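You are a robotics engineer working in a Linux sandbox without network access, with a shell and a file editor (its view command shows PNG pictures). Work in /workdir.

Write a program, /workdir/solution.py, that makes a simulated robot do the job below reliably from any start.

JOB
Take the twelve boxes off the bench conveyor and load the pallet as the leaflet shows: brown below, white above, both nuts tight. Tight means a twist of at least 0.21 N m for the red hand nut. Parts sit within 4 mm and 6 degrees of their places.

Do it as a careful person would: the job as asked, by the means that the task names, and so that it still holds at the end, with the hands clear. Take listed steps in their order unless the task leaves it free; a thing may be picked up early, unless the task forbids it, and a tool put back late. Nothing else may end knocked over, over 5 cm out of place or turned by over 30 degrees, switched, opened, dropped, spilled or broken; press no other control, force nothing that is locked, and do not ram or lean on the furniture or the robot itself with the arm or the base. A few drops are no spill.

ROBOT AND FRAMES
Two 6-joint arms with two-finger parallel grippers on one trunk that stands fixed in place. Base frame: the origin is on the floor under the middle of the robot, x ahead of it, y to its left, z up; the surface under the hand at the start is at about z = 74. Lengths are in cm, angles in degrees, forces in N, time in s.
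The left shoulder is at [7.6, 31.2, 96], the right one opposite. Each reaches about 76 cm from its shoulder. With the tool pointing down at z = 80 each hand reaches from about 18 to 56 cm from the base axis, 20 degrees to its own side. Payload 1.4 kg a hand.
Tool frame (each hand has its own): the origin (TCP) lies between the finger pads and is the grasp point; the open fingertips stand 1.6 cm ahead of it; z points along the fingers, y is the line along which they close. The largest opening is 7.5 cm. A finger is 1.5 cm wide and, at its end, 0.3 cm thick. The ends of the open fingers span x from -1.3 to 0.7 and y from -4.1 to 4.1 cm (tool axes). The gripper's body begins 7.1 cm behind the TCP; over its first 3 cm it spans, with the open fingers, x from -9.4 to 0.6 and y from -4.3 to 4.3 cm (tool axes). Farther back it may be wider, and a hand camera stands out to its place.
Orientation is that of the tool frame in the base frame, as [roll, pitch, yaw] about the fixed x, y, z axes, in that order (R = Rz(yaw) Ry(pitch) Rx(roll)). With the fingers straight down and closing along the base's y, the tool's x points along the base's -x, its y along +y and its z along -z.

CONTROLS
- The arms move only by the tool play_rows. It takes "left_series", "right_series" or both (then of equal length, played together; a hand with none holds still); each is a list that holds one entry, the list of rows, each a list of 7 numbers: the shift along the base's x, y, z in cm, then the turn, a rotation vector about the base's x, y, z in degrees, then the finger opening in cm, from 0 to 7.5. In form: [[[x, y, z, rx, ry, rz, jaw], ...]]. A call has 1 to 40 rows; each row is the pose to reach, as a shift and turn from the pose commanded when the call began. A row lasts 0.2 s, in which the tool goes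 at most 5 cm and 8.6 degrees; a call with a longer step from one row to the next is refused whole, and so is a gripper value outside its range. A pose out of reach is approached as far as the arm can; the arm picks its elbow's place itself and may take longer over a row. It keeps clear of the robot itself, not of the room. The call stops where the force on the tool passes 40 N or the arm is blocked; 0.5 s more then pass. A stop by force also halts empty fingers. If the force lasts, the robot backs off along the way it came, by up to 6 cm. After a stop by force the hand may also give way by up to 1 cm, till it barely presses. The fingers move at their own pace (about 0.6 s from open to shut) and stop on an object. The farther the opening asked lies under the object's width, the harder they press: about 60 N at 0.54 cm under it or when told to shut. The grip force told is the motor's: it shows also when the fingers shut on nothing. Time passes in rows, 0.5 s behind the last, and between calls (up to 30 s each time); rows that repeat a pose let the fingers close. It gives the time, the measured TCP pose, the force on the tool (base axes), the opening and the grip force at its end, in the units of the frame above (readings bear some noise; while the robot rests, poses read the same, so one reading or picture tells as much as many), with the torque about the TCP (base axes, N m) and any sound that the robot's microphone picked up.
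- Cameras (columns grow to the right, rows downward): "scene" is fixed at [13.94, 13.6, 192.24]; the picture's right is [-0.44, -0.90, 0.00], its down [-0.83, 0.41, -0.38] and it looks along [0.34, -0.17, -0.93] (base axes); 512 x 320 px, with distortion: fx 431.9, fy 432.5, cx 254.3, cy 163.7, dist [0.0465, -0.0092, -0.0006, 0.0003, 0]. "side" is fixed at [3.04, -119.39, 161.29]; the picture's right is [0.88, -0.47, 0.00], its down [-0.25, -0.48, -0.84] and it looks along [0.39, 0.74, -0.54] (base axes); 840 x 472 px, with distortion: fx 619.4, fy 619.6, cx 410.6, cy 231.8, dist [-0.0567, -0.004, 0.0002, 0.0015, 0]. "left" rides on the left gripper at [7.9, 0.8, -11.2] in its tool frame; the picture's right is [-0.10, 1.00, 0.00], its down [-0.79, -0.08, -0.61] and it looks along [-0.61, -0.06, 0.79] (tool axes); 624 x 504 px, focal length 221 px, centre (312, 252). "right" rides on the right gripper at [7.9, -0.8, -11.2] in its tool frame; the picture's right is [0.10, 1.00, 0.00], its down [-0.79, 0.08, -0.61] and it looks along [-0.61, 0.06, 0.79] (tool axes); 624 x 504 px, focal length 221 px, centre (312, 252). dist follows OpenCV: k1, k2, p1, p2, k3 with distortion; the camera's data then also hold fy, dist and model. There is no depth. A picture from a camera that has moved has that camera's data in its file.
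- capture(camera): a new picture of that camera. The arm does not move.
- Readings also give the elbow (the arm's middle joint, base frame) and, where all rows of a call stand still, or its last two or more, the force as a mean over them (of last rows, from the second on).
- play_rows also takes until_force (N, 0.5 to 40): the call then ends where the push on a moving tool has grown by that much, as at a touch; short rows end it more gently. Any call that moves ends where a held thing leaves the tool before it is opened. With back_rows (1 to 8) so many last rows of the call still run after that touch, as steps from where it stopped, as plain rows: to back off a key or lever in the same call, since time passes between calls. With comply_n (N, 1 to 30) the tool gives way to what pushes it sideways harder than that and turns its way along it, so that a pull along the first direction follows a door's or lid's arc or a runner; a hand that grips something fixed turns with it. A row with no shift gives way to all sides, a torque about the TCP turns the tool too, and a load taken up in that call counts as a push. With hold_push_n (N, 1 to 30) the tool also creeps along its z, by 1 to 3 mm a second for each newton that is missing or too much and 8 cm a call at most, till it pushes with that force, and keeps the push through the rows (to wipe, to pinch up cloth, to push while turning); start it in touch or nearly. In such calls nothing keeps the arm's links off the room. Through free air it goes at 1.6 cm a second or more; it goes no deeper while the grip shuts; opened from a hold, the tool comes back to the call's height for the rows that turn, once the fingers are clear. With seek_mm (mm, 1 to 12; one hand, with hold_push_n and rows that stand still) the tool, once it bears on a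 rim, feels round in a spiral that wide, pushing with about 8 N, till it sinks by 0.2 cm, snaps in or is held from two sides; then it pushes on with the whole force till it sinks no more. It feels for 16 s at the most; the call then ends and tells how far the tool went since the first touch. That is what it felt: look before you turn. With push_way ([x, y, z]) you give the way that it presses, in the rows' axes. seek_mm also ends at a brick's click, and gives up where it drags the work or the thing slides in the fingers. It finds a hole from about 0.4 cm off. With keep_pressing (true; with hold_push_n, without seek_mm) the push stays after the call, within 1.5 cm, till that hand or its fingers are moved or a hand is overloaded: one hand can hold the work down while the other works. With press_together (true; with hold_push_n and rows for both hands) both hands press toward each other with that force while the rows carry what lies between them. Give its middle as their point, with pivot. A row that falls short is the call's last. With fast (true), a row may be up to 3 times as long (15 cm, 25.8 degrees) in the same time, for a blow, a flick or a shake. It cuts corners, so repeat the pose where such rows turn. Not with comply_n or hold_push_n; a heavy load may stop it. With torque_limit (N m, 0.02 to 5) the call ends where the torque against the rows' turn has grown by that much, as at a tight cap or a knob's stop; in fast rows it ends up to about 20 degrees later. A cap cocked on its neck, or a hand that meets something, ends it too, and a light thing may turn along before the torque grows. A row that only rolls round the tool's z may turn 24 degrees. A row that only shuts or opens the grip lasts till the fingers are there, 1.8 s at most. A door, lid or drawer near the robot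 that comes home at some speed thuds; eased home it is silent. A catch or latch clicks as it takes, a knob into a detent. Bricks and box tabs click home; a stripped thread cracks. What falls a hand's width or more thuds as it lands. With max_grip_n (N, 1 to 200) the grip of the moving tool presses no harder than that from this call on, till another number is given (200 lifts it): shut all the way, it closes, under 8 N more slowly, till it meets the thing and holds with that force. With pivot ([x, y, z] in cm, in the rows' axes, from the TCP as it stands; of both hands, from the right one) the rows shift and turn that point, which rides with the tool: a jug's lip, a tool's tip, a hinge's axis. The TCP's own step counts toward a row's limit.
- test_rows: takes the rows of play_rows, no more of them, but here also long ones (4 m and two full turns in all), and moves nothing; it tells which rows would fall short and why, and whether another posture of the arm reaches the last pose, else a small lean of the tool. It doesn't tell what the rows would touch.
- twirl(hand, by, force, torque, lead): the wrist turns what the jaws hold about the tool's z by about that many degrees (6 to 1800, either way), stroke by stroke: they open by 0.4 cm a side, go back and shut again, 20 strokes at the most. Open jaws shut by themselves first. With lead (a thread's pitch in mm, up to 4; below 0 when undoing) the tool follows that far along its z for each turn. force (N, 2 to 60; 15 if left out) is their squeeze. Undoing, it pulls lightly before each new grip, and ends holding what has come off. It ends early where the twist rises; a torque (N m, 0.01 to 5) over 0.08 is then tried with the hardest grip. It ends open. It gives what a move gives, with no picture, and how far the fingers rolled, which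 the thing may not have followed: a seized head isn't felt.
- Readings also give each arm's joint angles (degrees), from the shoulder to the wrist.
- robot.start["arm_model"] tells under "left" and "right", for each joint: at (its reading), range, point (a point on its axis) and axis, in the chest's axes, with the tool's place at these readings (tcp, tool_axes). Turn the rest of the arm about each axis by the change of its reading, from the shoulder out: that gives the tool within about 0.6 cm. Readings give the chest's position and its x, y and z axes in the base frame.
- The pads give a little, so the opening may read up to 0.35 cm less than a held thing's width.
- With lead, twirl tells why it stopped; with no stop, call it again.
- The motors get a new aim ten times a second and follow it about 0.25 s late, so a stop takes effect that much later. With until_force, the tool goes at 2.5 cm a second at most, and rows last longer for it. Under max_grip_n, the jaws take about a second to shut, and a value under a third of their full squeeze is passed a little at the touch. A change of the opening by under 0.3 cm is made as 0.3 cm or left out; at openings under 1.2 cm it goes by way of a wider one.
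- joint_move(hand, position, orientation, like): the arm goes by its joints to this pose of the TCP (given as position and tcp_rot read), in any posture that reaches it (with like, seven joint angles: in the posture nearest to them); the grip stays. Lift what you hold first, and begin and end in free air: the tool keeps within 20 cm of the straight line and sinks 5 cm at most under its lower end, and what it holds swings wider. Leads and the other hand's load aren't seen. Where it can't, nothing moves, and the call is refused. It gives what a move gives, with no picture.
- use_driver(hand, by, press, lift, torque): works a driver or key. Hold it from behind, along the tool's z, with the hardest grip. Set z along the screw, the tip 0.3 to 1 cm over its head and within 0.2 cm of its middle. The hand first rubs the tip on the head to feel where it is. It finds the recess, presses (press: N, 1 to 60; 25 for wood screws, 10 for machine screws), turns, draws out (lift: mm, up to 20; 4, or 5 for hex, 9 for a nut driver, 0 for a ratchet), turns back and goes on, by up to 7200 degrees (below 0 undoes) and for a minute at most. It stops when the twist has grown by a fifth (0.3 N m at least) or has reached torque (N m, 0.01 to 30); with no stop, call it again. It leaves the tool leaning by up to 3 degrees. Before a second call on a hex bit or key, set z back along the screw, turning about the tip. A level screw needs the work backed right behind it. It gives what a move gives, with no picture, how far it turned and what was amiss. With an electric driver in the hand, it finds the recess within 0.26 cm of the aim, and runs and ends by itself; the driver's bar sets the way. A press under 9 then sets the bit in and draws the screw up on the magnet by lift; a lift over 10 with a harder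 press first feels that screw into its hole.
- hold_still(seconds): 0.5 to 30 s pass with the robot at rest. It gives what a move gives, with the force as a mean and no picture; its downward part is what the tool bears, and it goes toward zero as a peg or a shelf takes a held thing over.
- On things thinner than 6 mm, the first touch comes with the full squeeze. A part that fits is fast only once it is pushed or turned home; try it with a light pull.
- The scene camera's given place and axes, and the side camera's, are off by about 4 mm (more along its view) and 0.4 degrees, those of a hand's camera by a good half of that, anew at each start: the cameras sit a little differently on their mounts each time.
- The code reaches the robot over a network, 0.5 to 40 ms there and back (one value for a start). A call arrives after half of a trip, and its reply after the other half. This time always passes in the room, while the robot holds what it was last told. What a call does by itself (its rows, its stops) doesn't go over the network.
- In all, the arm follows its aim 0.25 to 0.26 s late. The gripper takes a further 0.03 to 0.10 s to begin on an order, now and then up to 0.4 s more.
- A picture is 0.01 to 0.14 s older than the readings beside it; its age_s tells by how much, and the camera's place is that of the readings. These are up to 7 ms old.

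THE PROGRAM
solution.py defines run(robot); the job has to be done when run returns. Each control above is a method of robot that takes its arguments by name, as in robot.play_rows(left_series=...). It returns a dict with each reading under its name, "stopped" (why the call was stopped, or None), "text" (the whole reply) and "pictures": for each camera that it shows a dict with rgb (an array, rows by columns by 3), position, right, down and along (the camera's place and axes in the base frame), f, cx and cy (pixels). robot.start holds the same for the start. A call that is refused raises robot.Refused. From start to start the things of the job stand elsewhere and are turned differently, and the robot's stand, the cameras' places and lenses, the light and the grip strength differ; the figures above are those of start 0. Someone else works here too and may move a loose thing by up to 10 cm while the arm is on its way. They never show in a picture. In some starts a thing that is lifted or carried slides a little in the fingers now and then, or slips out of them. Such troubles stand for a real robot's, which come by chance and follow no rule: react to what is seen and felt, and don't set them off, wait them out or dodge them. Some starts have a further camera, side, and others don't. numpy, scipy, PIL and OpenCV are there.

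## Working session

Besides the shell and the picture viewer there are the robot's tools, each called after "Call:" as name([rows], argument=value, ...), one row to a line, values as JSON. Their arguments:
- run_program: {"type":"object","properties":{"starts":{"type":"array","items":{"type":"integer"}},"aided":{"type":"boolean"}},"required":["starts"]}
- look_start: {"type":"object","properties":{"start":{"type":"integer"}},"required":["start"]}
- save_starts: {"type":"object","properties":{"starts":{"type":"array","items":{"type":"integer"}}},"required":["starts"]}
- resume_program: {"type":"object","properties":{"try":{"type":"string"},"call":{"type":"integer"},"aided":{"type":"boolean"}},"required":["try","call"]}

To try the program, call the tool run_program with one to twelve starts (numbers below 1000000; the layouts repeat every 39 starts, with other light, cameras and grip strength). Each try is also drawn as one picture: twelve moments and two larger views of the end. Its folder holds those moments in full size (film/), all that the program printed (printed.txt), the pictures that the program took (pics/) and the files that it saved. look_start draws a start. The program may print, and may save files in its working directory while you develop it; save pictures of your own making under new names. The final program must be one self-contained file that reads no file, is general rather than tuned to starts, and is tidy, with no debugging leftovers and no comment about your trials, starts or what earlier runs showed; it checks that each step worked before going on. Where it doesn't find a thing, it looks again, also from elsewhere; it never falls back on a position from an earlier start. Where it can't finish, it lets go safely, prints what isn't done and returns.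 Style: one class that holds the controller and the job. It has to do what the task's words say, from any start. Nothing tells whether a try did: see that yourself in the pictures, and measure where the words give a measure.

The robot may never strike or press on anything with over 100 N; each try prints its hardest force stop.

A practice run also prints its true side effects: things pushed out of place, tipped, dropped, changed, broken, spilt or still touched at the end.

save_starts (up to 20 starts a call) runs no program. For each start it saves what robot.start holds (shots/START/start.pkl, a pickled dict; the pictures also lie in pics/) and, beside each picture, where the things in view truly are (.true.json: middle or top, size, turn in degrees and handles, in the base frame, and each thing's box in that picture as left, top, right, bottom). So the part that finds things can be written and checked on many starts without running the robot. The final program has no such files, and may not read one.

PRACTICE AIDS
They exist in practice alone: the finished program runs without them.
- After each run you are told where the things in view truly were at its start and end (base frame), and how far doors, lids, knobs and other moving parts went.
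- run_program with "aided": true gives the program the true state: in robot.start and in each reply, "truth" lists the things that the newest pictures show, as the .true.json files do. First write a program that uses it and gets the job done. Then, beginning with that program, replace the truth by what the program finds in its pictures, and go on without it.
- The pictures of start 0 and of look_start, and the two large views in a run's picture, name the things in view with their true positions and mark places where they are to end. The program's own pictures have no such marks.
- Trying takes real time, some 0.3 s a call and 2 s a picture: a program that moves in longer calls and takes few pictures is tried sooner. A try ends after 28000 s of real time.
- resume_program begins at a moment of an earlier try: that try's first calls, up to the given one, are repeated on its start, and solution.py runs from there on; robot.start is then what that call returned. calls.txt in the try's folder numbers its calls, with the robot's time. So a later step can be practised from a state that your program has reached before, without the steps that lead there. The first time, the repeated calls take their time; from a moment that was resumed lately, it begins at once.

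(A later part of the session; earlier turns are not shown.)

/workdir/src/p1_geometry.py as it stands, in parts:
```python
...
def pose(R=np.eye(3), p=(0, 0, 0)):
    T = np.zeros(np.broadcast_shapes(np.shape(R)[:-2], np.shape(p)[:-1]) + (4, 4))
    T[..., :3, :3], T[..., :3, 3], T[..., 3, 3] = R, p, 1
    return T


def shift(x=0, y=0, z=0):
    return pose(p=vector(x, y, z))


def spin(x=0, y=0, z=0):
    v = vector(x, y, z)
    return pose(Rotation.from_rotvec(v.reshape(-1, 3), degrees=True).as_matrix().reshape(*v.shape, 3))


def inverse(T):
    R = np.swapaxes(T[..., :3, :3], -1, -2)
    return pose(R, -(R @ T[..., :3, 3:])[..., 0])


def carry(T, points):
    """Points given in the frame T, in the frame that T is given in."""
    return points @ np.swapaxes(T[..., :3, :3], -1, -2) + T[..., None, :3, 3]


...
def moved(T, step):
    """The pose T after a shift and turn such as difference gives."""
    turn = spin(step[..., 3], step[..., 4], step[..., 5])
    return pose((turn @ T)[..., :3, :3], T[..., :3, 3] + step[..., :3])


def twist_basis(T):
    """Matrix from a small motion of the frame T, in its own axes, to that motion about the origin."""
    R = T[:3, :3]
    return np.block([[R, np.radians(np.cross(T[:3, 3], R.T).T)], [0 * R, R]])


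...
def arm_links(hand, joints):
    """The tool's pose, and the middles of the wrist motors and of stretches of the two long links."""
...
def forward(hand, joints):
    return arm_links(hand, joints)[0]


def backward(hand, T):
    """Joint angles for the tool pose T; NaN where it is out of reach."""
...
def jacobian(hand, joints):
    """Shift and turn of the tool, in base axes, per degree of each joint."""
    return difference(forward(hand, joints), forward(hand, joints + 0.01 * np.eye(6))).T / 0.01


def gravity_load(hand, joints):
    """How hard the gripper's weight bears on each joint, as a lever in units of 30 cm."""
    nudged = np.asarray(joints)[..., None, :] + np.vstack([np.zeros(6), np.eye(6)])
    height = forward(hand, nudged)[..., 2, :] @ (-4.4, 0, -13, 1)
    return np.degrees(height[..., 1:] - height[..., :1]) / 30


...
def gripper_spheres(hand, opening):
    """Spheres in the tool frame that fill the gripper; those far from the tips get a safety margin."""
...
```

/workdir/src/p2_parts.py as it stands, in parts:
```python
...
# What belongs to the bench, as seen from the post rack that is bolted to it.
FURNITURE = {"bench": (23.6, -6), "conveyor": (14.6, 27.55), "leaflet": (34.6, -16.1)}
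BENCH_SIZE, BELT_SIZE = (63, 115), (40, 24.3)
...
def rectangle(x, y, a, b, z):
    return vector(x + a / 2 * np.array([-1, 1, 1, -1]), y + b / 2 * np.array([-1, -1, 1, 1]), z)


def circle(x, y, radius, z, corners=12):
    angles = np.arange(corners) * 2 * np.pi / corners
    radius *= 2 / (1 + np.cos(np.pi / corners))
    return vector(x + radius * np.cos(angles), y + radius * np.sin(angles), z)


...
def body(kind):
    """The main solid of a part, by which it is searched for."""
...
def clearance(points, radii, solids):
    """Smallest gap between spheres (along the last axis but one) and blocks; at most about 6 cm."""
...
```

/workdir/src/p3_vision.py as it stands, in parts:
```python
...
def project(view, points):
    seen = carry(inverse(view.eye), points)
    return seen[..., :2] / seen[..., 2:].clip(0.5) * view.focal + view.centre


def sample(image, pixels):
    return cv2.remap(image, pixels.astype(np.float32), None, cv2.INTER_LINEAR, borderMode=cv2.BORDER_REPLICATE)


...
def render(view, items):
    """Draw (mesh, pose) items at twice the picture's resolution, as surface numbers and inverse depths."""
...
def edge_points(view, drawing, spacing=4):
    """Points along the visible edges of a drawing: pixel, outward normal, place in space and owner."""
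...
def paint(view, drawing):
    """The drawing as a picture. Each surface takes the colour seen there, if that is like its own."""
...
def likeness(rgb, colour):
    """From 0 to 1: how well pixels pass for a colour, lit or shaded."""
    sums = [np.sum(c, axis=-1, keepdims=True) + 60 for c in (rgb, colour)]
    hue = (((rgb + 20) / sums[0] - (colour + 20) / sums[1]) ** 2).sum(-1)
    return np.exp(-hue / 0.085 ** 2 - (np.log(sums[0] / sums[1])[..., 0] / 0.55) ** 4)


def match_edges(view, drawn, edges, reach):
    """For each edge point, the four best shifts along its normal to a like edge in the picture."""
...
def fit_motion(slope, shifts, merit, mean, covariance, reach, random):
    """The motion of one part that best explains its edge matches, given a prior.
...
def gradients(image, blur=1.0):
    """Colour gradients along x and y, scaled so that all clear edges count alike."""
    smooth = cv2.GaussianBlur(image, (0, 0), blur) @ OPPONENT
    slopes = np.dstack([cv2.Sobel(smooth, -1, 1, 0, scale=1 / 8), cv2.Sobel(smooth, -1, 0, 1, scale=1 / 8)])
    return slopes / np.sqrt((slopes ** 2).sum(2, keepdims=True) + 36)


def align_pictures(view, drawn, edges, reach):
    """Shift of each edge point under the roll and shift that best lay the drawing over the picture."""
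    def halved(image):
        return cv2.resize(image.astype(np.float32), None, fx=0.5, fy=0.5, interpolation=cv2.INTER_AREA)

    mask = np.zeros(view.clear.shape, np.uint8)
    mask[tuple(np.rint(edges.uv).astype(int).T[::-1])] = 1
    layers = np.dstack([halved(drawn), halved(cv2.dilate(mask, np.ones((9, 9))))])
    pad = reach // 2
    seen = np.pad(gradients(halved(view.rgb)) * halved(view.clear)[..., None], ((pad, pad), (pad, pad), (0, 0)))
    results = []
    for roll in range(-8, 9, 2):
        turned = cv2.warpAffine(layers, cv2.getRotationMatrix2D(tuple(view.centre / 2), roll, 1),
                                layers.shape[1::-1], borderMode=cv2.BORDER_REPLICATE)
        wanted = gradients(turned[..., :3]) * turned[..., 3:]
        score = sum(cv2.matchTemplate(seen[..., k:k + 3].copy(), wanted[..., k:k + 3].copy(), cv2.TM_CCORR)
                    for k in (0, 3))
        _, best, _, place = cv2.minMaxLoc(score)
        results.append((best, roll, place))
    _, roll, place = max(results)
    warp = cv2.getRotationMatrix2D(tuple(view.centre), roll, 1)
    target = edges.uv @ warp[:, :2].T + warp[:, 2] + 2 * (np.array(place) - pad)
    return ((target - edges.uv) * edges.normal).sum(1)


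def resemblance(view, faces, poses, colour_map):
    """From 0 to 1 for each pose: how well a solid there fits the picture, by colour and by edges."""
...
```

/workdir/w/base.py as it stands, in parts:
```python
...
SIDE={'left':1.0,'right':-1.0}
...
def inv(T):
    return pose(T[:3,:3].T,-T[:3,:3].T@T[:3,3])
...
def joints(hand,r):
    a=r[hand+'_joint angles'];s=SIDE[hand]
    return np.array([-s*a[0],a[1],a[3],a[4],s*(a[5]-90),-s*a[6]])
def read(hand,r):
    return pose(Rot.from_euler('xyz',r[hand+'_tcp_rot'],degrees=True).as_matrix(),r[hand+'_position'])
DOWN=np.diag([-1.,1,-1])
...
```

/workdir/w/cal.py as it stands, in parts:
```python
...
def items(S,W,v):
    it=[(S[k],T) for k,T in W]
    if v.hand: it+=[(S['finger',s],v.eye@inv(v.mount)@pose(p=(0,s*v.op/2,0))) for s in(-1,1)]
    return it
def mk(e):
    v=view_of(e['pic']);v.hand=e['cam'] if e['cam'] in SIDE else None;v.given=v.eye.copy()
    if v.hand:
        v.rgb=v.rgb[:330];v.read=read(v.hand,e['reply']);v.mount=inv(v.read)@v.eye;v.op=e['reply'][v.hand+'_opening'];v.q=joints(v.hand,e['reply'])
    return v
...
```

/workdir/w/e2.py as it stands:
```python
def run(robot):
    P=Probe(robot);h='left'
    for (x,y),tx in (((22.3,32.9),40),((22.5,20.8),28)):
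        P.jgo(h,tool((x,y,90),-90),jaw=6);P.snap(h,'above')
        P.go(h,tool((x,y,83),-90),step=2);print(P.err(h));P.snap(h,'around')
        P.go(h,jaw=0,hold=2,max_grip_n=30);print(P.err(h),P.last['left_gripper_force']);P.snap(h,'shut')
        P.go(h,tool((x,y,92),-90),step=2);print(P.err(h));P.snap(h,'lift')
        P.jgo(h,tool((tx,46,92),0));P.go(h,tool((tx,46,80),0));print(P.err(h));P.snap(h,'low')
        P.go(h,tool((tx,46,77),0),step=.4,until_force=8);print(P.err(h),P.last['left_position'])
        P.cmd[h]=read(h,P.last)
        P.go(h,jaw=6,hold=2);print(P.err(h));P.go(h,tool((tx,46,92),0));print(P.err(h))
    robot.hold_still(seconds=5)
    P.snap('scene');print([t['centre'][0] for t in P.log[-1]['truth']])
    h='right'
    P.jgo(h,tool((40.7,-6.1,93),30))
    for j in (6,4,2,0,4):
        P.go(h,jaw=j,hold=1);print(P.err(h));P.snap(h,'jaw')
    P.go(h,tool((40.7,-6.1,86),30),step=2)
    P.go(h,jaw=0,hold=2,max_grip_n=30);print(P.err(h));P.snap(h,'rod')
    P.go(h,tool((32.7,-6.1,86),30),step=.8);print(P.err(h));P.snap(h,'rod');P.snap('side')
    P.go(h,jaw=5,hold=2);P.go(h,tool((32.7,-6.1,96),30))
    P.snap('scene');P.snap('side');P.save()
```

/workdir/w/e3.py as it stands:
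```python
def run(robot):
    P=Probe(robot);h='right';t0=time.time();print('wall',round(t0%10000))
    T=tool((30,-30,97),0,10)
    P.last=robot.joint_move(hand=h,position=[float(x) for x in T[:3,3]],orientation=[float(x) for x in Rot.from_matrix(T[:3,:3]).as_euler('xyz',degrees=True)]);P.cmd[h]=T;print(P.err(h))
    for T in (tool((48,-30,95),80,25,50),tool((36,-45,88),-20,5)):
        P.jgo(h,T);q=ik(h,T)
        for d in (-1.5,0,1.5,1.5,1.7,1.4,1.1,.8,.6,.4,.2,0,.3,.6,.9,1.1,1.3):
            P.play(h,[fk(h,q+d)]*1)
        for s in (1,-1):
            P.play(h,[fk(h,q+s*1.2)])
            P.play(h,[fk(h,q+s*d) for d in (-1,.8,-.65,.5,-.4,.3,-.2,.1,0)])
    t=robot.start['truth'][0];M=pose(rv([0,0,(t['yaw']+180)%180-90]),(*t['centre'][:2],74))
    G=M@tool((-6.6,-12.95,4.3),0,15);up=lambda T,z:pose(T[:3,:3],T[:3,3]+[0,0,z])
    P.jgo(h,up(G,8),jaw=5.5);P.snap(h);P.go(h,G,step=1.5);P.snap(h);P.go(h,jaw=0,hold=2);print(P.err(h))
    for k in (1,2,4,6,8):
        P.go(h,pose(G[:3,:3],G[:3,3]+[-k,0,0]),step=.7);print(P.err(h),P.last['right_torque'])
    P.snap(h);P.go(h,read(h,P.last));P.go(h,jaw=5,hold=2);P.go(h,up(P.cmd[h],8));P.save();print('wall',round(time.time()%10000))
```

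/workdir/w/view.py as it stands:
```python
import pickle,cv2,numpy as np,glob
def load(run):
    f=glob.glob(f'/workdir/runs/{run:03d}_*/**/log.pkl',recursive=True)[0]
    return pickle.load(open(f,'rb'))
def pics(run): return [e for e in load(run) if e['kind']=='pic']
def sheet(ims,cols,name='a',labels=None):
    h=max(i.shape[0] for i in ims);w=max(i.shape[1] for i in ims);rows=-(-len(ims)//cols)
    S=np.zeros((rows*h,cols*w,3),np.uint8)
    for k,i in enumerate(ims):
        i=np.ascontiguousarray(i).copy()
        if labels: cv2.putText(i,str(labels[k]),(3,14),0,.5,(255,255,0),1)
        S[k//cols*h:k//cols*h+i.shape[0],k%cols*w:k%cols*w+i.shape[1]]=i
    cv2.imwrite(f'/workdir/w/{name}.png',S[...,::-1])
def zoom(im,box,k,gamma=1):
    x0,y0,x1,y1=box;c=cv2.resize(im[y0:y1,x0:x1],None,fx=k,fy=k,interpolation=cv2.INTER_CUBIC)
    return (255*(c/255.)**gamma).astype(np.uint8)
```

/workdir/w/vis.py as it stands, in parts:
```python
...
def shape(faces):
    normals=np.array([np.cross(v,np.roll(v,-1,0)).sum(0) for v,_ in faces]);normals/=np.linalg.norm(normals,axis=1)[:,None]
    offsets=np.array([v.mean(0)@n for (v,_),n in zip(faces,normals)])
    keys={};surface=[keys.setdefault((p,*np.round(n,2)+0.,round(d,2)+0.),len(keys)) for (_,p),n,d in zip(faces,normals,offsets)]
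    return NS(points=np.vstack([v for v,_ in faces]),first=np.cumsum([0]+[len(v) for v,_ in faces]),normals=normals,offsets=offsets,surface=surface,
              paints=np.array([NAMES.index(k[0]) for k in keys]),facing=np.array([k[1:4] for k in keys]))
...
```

```bash
cd /workdir/src && cat > p4_model.py <<'E'
# ------------------------------------------------------------------------------------- controller

BOXES = [f"{colour} box {k}" for colour in ("brown", "white") for k in range(1, 7)]
POSTS, NUTS = [f"post {k}" for k in range(1, 5)], ["nut 1", "nut 2"]
# Standard deviations of a pose: shift along, and turn about, the axes of what it rests on.
FOUND = (0.6, 0.6, 0.03, 0.15, 0.15, 4)
SET_DOWN = (0.3, 0.3, 0.1, 1.5, 1.5, 3)
JOSTLED = (0.1, 0.1, 0, 0, 0, 0.4)
STRAYED = (0.8, 0.8, 0.3, 4, 4, 7)


def kind_of(name):
    return name.split()[0]


class PalletLoader:
    """The model of the bench, the control of the arms, and the job."""

    def __init__(self, robot):
        self.robot = robot
        self.random = np.random.default_rng(0)
        self.parts = []                     # things whose place is known
        self.parent, self.local = {}, {}    # every frame's pose in its parent frame
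        self.error = {}                     # joint errors: constant, from gravity, and from play
        self.slot, self.covariance = {}, np.zeros((0, 0))
        self.joints, self.reading, self.opening = {}, {}, {}
        for hand in SIDE:
            self.put(hand + " base", np.eye(4), (1, 1, 0.6, 0.7, 0.7, 0.7))
            self.parent[hand] = hand + " base"
            for source, spread in (("offset", (0.5, 0.7, 0.7, 3, 3, 3)), ("sag", (0, 0.5, 0.7, 2, 1, 0)), ("play", 0)):
                self.error[hand, source] = np.zeros(6)
                self.doubt((hand, source), spread)
        self.take_reply(robot.start, SIDE)
        self.command, self.jaw = dict(self.reading), dict(self.opening)
        self.trim = {hand: np.zeros(6) for hand in SIDE}

    # ---- the model: frames with uncertain poses

    def world(self, name):
        return np.eye(4) if name is None else self.world(self.parent[name]) @ self.local[name]

    def put(self, name, T, spread, parent=None):
        """Take a frame to be at T from now on, fixed to its parent."""
        self.parent[name], self.local[name] = parent, inverse(self.world(parent)) @ T
        self.doubt(name, spread, afresh=True)
        if kind_of(name) in MESHES and name not in self.parts:
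            self.parts.append(name)

    def doubt(self, name, spread, afresh=False):
        """Add to the uncertainty of a frame or of a set of joint errors."""
        if name not in self.slot:
            self.slot[name] = slice(len(self.covariance), len(self.covariance) + 6)
            self.covariance = np.pad(self.covariance, (0, 6))
        slot = self.slot[name]
        if afresh:
            self.covariance[slot] = self.covariance[:, slot] = 0
        axes = np.kron(np.eye(2), self.local.get(name, np.eye(4))[:3, :3])
        self.covariance[slot, slot] += axes.T * np.square(spread) @ axes

    def leverage(self, name):
        """Motion of a frame about the origin per unit of each of the filter's unknowns."""
        if name is None:
            return np.zeros((6, len(self.covariance)))
        result, T = self.leverage(self.parent[name]), self.world(name)
        if name in SIDE:
            by_joint = twist_basis(pose(p=T[:3, 3])) @ jacobian(name, self.joints[name])
            result[:, self.slot[name, "offset"]] = result[:, self.slot[name, "play"]] = by_joint
            result[:, self.slot[name, "sag"]] = by_joint * gravity_load(name, self.joints[name])
        else:
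            result[:, self.slot[name]] = twist_basis(T)
        return result

    def correct(self, change):
        for name, slot in self.slot.items():
            if name in self.error:
                self.error[name] = self.error[name] + change[slot]
            else:
                self.local[name] = self.local[name] @ moved(np.eye(4), change[slot])
        for hand in SIDE:
            self.local[hand] = forward(hand, self.posture(hand))

    def joint_error(self, hand, joints):
        sag = self.error[hand, "sag"] * gravity_load(hand, joints)
        return self.error[hand, "offset"] + self.error[hand, "play"] + sag

    def posture(self, hand):
        """The true joint angles."""
        return self.joints[hand] + self.joint_error(hand, self.joints[hand])

    def take_reply(self, reply, hands_moved):
        for hand, side in SIDE.items():
            turn = Rotation.from_euler("xyz", reply[hand + "_tcp_rot"], degrees=True)
            self.reading[hand] = pose(turn.as_matrix(), reply[hand + "_position"])
            self.joints[hand] = backward(hand, self.reading[hand])
            if np.isnan(self.joints[hand]).any():
                a = reply[hand + "_joint angles"]
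                self.joints[hand] = np.array([-side * a[0], a[1], a[3], a[4], side * (a[5] - 90), -side * a[6]])
            self.opening[hand] = reply[hand + "_opening"]
            if hand in hands_moved:
                slot = self.slot[hand, "play"]
                self.error[hand, "play"] = 0.8 * self.error[hand, "play"]
                self.covariance[slot] *= 0.8
                self.covariance[:, slot] *= 0.8
                self.doubt((hand, "play"), (0.09, 0.05, 0.05, 0.15, 0.15, 0.15))
            self.local[hand] = forward(hand, self.posture(hand))

    def rides_on(self, name, frame):
        return name is not None and (name == frame or self.rides_on(self.parent[name], frame))

    def load(self, hand):
        """What the hand holds, or None."""
        return next((name for name in self.parts if self.parent[name] == hand), None)

    def solids(self, without=(), extra=()):
        """Blocks to keep clear of, as clearance takes them; extra is a list of (kind, pose)."""
        things = [(kind_of(name), self.world(name)) for name in self.parts
                  if not any(self.rides_on(name, other) for other in without)]
        blocks = []
        for kind, T in things + [("trunk", np.eye(4))] + list(extra):
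            into = inverse(T).astype(np.float32)
            for x, y, a, b, low, high in SOLIDS[kind]:
                middle, size = np.float32([[x, y, (low + high) / 2], [a, b, high - low]])[..., None]
                blocks.append((into[:3, :3], into[:3, 3:] - middle, size / 2))
        return blocks

    def ground(self, places, without=()):
        """Height of the uppermost broad surface at each place (x, y)."""
        height = np.full(len(places), BENCH_TOP)
        for name in self.parts:
            T = self.world(name)
            if name != "leaflet" and T[2, 2] > 0.98 and not any(self.rides_on(name, n) for n in (*without, *SIDE)):
                _, _, a, b, _, top = SOLIDS[kind_of(name)][0]
                over = (np.abs((places - T[:2, 3]) @ T[:2, :2]) < (a / 2, b / 2)).all(1)
                height[over] = np.maximum(height[over], T[2, 3] + top)
        return height

    # ---- seeing

    def snap(self, camera):
        """A new picture, undistorted, with a mask of where the robot is not in the way."""
        picture = self.robot.capture(camera=camera)["pictures"][camera]
        focal = np.array([picture["f"], picture.get("fy", picture["f"])])
        centre = np.array([picture["cx"], picture["cy"]]) - 0.5
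        rgb = np.asarray(picture["rgb"], np.uint8)
        if np.any(picture.get("dist", 0)):
            matrix = np.vstack([np.c_[np.diag(focal), centre], (0, 0, 1)])
            rgb = cv2.undistort(rgb, matrix, np.array(picture["dist"], float))
        frame = camera + " camera"
        if frame not in self.local:
            u, _, v = np.linalg.svd(np.c_[picture["right"], picture["down"], picture["along"]])
            spread, parent = ((0.2, 0.3), camera) if camera in SIDE else ((0.6, 0.4), None)
            self.put(frame, pose(u @ v, picture["position"]), np.repeat(spread, 3), parent)
        if camera in SIDE:
            rgb = rgb[:int(centre[1] + 0.36 * focal[1]) // 2 * 2]    # below this is the gripper's body
        view = Record(frame=frame, eye=self.world(frame), rgb=rgb.astype(np.float32), focal=focal, centre=centre)
        view.clear = self.robot_mask(view) == 0
        pixels, view.light = view.rgb[view.clear][::7], np.ones(3)
        for _ in range(3):
            wood = pixels[likeness(pixels, view.light * PAINTS["bench"]) > 0.6]
            if len(wood) > 200:
                view.light = np.percentile(wood, 60, axis=0) / PAINTS["bench"]
        return view

    def robot_mask(self, view):
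        mask = np.zeros(view.rgb.shape[:2], np.uint8)
        for hand in SIDE:
            T, half = self.world(hand), self.opening[hand] / 2
            if self.parent[view.frame] == hand:
                hulls = [[(x, side * y, z) for z, back, t in FINGER for x in (back, 0.78) for y in (half, half + t)]
                         for side in (-1, 1)]
                hulls = [hull[k:k + 8] for hull in hulls for k in range(0, len(hull) - 4, 4)]
                for hull in hulls + [rectangle(-4.3, 0, 10.2, 2 * half + 4.8, -5.9)]:
                    pixels = project(view, carry(T, np.array(hull))).astype(np.int32)
                    cv2.fillConvexPoly(mask, cv2.convexHull(pixels), 1)
            else:
                middles, radii = self.arm_spheres(hand, self.posture(hand), self.opening[hand])
                depths = carry(inverse(view.eye), middles)[:, 2]
                for pixel, radius, depth in zip(project(view, middles).astype(int).tolist(), radii, depths):
                    if depth > 5:
                        cv2.circle(mask, pixel, int((radius + 0.7) / depth * view.focal[0]), 1, -1)
        return cv2.dilate(mask, np.ones((11, 11)))

    def draw(self, view):
        view.eye = self.world(view.frame)
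        return render(view, [(MESHES[kind_of(name)], self.world(name)) for name in self.parts])

    def track(self, view):
        """Correct the model by a picture. Tells, for each part in view, whether it is where it should be."""
        prior, change, eye = self.covariance, np.zeros(len(self.covariance)), self.leverage(view.frame)
        unsure = np.trace((eye @ prior @ eye.T)[3:, 3:]) > 2.5 ** 2
        for reach in (40, 14, 12, 5, 3) if unsure else (12, 5, 3):
            drawing = self.draw(view)
            edges, drawn = edge_points(view, drawing), paint(view, drawing)
            count = np.bincount(edges.owner, minlength=len(self.parts))
            step, covariance, verdicts = -change, prior, {}
            if count.sum() == 0:
                break
            if reach > 12:
                slope = -edges.slope @ eye
                matrix, evidence = slope.T @ slope, slope.T @ align_pictures(view, drawn, edges, reach)
                step += prior @ solve(len(slope) * np.eye(len(prior)) + matrix @ prior, evidence - matrix @ step)
                count[:] = 0
            else:
                match_edges(view, drawn, edges, reach)
            for number in np.argsort(-count)[:np.count_nonzero(count >= 6)]:
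                name, own, surfaces = self.parts[number], edges.owner == number, drawing.owner == number
                if name in ("bench", "leaflet"):
                    continue
                basis = twist_basis(self.world(name))
                rows = solve(basis, self.leverage(name) - self.leverage(view.frame))
                looseness = np.repeat((0.15, 0.4) if name == "conveyor" else (0.025, 0.12), 3)
                expected, spread = rows @ step, rows @ covariance @ rows.T + np.diag(looseness ** 2)
                matrix, evidence, agreement = fit_motion(edges.slope[own] @ basis, edges.shifts[own],
                                                         edges.merit[own], expected, spread, reach, self.random)
                colour = np.average(drawing.likeness[surfaces], weights=drawing.area[surfaces] + 1e-3)
                view.fit = getattr(view, "fit", {}) | {name: (count[number], agreement.mean(), colour, edges.uv[own], agreement)}  # DEV
                verdicts[name] = agreement.mean() > (0.4 if reach == 3 else 0.25) and colour > 0.35
                if verdicts[name]:
                    gain = covariance @ rows.T @ np.linalg.inv(np.eye(6) + matrix @ spread)
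                    step = step + gain @ (evidence - matrix @ expected)
                    covariance = covariance - gain @ matrix @ rows @ covariance
            self.correct(step)
            change += step
        self.covariance = (covariance + covariance.T) / 2
        return verdicts

    def candidates(self, view, name, region, attitudes):
        """The likeliest resting poses of a part in a picture; region is (pose, length, width)."""
        faces = body(kind_of(name))
        corners, colour = np.vstack([c for c, _ in faces]), 0.9 * view.light * PAINTS[faces[0][1]]
        middle = (corners.min(0) + corners.max(0)) / 2
        attitudes = attitudes @ pose(p=-middle)
        rise = -carry(attitudes, corners)[..., 2].min(1) + corners[:, 2].min()
        drawing = self.draw(view)
        twins = [number for number, other in enumerate(self.parts) if kind_of(other) == kind_of(name)]
        fresh = view.clear & ~np.isin(drawing.owner, twins)[drawing.ids[::2, ::2]]
        colour_map = np.where(fresh, likeness(view.rgb, colour), 0.3).astype(np.float32)
        view.slopes = [np.ascontiguousarray(half) for half in np.dsplit(gradients(view.rgb, 0.8), 2)]
        solids, (frame, length, width) = self.solids(without=["bench"]), region

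        def resting(trials):
            k = trials[:, 3].astype(int)
            height = self.ground(trials[:, :2]) + rise[k]
            return shift(trials[:, 0], trials[:, 1], height) @ spin(z=trials[:, 2]) @ attitudes[k]

        trials = self.random.uniform((-length / 2, -width / 2, -90, 0), (length / 2, width / 2, 90, len(attitudes)),
                                     (30000, 4))
        trials[:, :2] = trials[:, :2] @ frame[:2, :2].T + frame[:2, 3]
        middles = carry(resting(trials), middle[None])
        lively = cv2.GaussianBlur(norm(np.dstack(view.slopes), axis=2), (0, 0), 6) ** 0.3
        promise = sample(np.pad((colour_map * lively)[1:-1, 1:-1], 1), project(view, middles))[:, 0]
        promise *= self.random.uniform(0.7, 1, len(trials)) * (clearance(middles, 0, solids) > 0.5 * rise.min())
        trials = trials[np.argsort(-promise)[:3000]]
        for stride in (1, 0.5, 0.25, 0.12, 0):
            poses = resting(trials)
            scores = resemblance(view, faces, poses, colour_map)
            order = np.argsort(-scores)
            # Keep the best of each neighbourhood, so that one spot does not crowd out the others.
            best = order[np.sort(np.unique(trials[order] // (2, 2, 20, 1), axis=0, return_index=True)[1])[:20]]
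            strides = stride * self.random.normal(size=(40, len(best), 4)) * (1, 1, 10, 0)
            trials = np.vstack([trials[best], *(trials[best] + strides)])
        view.scores = scores[best[:3]]  # DEV
        return [poses[k] for k in best[:3] if scores[k] > 0.2]

    def spot(self, view, name, region, attitudes=np.eye(4)[None]):
        """Search a picture for a part that is not in the model, and enter it if it is there."""
        for T in self.candidates(view, name, region, attitudes):
            before = (list(self.parts), dict(self.local), dict(self.error), dict(self.slot), self.covariance.copy())
            self.put(name, T, FOUND)
            if name in BOXES:
                self.doubt(name, (0, 0, 0.08, 1, 1, 0))    # it may sit on a rail
            if name == "rack":
                for fixture, place in FURNITURE.items():
                    self.put(fixture, T @ shift(*place), (0.2, 0.2, 0.02, 0.05, 0.05, 0.2), name)
                for post, slot in zip(POSTS, RACK_SLOTS):
                    self.put(post, T @ shift(*slot, 0.45), (0.04, 0.04, 0.04, 0.5, 0.5, 2), name)
            verdicts = self.track(view)
            if verdicts.get(name) or name == "rack" and sum(verdicts.get(post, 0) for post in POSTS) > 2:
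                return True
            self.parts, self.local, self.error, self.slot, self.covariance = before
        return False

E
cat > p5_plan.py <<'E'
    # ---- planning

    def arm_spheres(self, hand, joints, opening):
        base, spheres = self.world(hand + " base"), gripper_spheres(hand, opening)
        tool, links = arm_links(hand, joints)
        middles = np.concatenate([carry(base @ tool, spheres[:, :3]), carry(base, links)], -2)
        return middles, np.r_[spheres[:, 3], np.full(links.shape[-2], 4.2)]

E
cat > ../w/dev.py <<'E'
import sys,glob,pickle,time,json,types
import numpy as np,cv2
np.set_printoptions(precision=2,suppress=True,linewidth=200)
from view import sheet,zoom,pics,load
S=types.ModuleType('sol')
open('/tmp/sol_all.py','w').write(''.join(open(f).read() for f in sorted(glob.glob('/workdir/src/p[0-9]*.py'))))
exec(compile(open('/tmp/sol_all.py').read(),'/tmp/sol_all.py','exec'),S.__dict__)
globals().update({k:v for k,v in S.__dict__.items() if not k.startswith('__')})
class Still:
    class Refused(Exception): pass
    def __init__(s,start): s.start=start;s.pics=start.get('pictures')
    def capture(s,camera): return dict(pictures=s.pics)
def truth(s): return list({(t['name'],tuple(t['centre'])):t for f in glob.glob(f'/workdir/shots/{s}/pics/000_*.true.json') for t in json.load(open(f))['things']}.values())
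def overlay(view,k=1.5,gamma=.7):
    im=(255*(cv2.resize(view.rgb,None,fx=k,fy=k,interpolation=cv2.INTER_CUBIC).clip(0,255)/255)**gamma).astype(np.uint8)
    m=cv2.resize(view.clear.astype(np.uint8),None,fx=k,fy=k);im[cv2.morphologyEx(m,cv2.MORPH_GRADIENT,np.ones((2,2)))>0]=(0,0,255)
    for n,(c,a,col,uv,w) in getattr(view,'fit',{}).items():
        for p,x in zip(uv,w): cv2.circle(im,tuple(np.rint((p*k+(k-1)/2)*16).astype(int).tolist()),12,(0,255,0) if x>.4 else (255,0,255),-1,cv2.LINE_AA,4)
    return im
def fits(v): return ' '.join(f"{n.replace(' box ','').replace(' ','')}:{c}/{a:.2f}/{col:.2f}".replace('0.','.') for n,(c,a,col,_,_) in getattr(v,'fit',{}).items())
E
cat > ../w/t3.py <<'E'
from dev import *
ims=[]
for s in map(int,sys.argv[1:]):
    L=PalletLoader(Still(pickle.load(open(f'../shots/{s}/start.pkl','rb'))));t=time.time()
    v=L.snap('scene');out=[]
    for n in ['rack','pallet','plate','lid']+NUTS+BOXES:
        if n!='rack' and 'rack' not in L.parts: break
        reg=(shift(40,0),70,120) if n=='rack' else (L.world('conveyor'),*BELT_SIZE) if n in BOXES else (L.world('bench'),*BENCH_SIZE)
        r=L.spot(v,n,reg);out.append(f"{n[:2]}{'' if r else '!'}{v.scores[0]:.2f}".replace('0.','.'))
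    print(s,v.light,' '.join(out),round(time.time()-t,1));print('   ',fits(v))
    ims.append(overlay(v,1.8))
sheet(ims,2)
E
cd ../w && python t3.py 2 22 26 38
```

```text
2 [0.85 0.94 1.05] ra!.20 0.2
    
22 [0.69 0.72 0.8 ] ra!.21 0.4
    conveyor:265/.09/.20
26 [0.72 0.77 0.87] ra!.21 0.4
    conveyor:342/.03/.11
38 [0.79 0.86 0.99] ra!.17 0.2
    
```

```bash
cd /workdir/src && sed -i 's|        middle = (corners.min(0) + corners.max(0)) / 2|        middle = np.vstack([faces[0][0], faces[1][0]]).mean(0)|' p4_model.py && cd ../w && python t3.py 2 22 26 38
```

```text
2 [0.85 0.94 1.05] ra!.20 0.2
    
22 [0.69 0.72 0.8 ] ra.41 pa.50 pl.32 li.34 nu.31 nu!.24 br.63 br.60 br.60 br.57 br!.50 br!.50 wh.71 wh.60 wh.55 wh.49 wh.46 wh.41 6.5
    conveyor:374/.25/.48 rack:80/.73/.67 post1:10/.70/.89 post2:10/.69/.89 post3:10/.77/.86 post4:7/.75/.75 pallet:427/.49/.90 plate:220/.43/.74 lid:67/.69/.61 nut1:26/.77/.65 brown1:53/.68/.92 brown2:51/.71/.95 brown3:52/.69/.82 brown4:44/.75/.78 brown5:39/.12/.82 brown6:39/.15/.81 white1:54/.66/.84 white2:49/.50/.83 white3:50/.49/.81 white4:49/.45/.71 white5:49/.47/.78 white6:50/.50/.78
26 [0.72 0.77 0.87] ra.40 pa.49 pl.29 li.27 nu.26 nu!.23 br.61 br.60 br.58 br.54 br!.51 br!.51 wh.63 wh.55 wh.44 wh.39 wh!.41 wh.39 7.1
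    conveyor:351/.27/.44 rack:84/.74/.69 post1:13/.77/.89 post2:13/.75/.87 post3:13/.73/.85 post4:14/.76/.84 pallet:518/.58/.86 plate:129/.56/.72 lid:91/.72/.45 nut1:25/.77/.51 brown1:50/.71/.85 brown2:47/.75/.88 brown3:50/.63/.83 brown4:49/.62/.87 brown5:47/.25/.93 brown6:46/.24/.93 white1:50/.52/.79 white2:49/.52/.72 white3:46/.61/.64 white4:50/.52/.65 white5:53/.31/.69 white6:48/.43/.57
38 [0.79 0.86 0.99] ra.31 pa.49 pl.35 li!.31 nu!.23 nu!.23 br.60 br.59 br.58 br.57 br.54 br.51 wh.63 wh.60 wh.58 wh.52 wh.52 wh.48 6.5
    conveyor:414/.37/.62 rack:79/.72/.74 post2:11/.69/.68 post1:10/.74/.67 post3:10/.68/.65 post4:10/.75/.68 pallet:526/.57/.85 plate:232/.55/.71 lid:93/.58/.32 brown1:58/.73/.87 brown2:48/.74/.78 brown3:50/.74/.85 brown4:40/.73/.76 brown5:50/.74/.76 brown6:45/.68/.74 white1:52/.61/.72 white2:48/.45/.81 white3:43/.57/.73 white4:53/.57/.73 white5:57/.54/.73 white6:53/.54/.75
```

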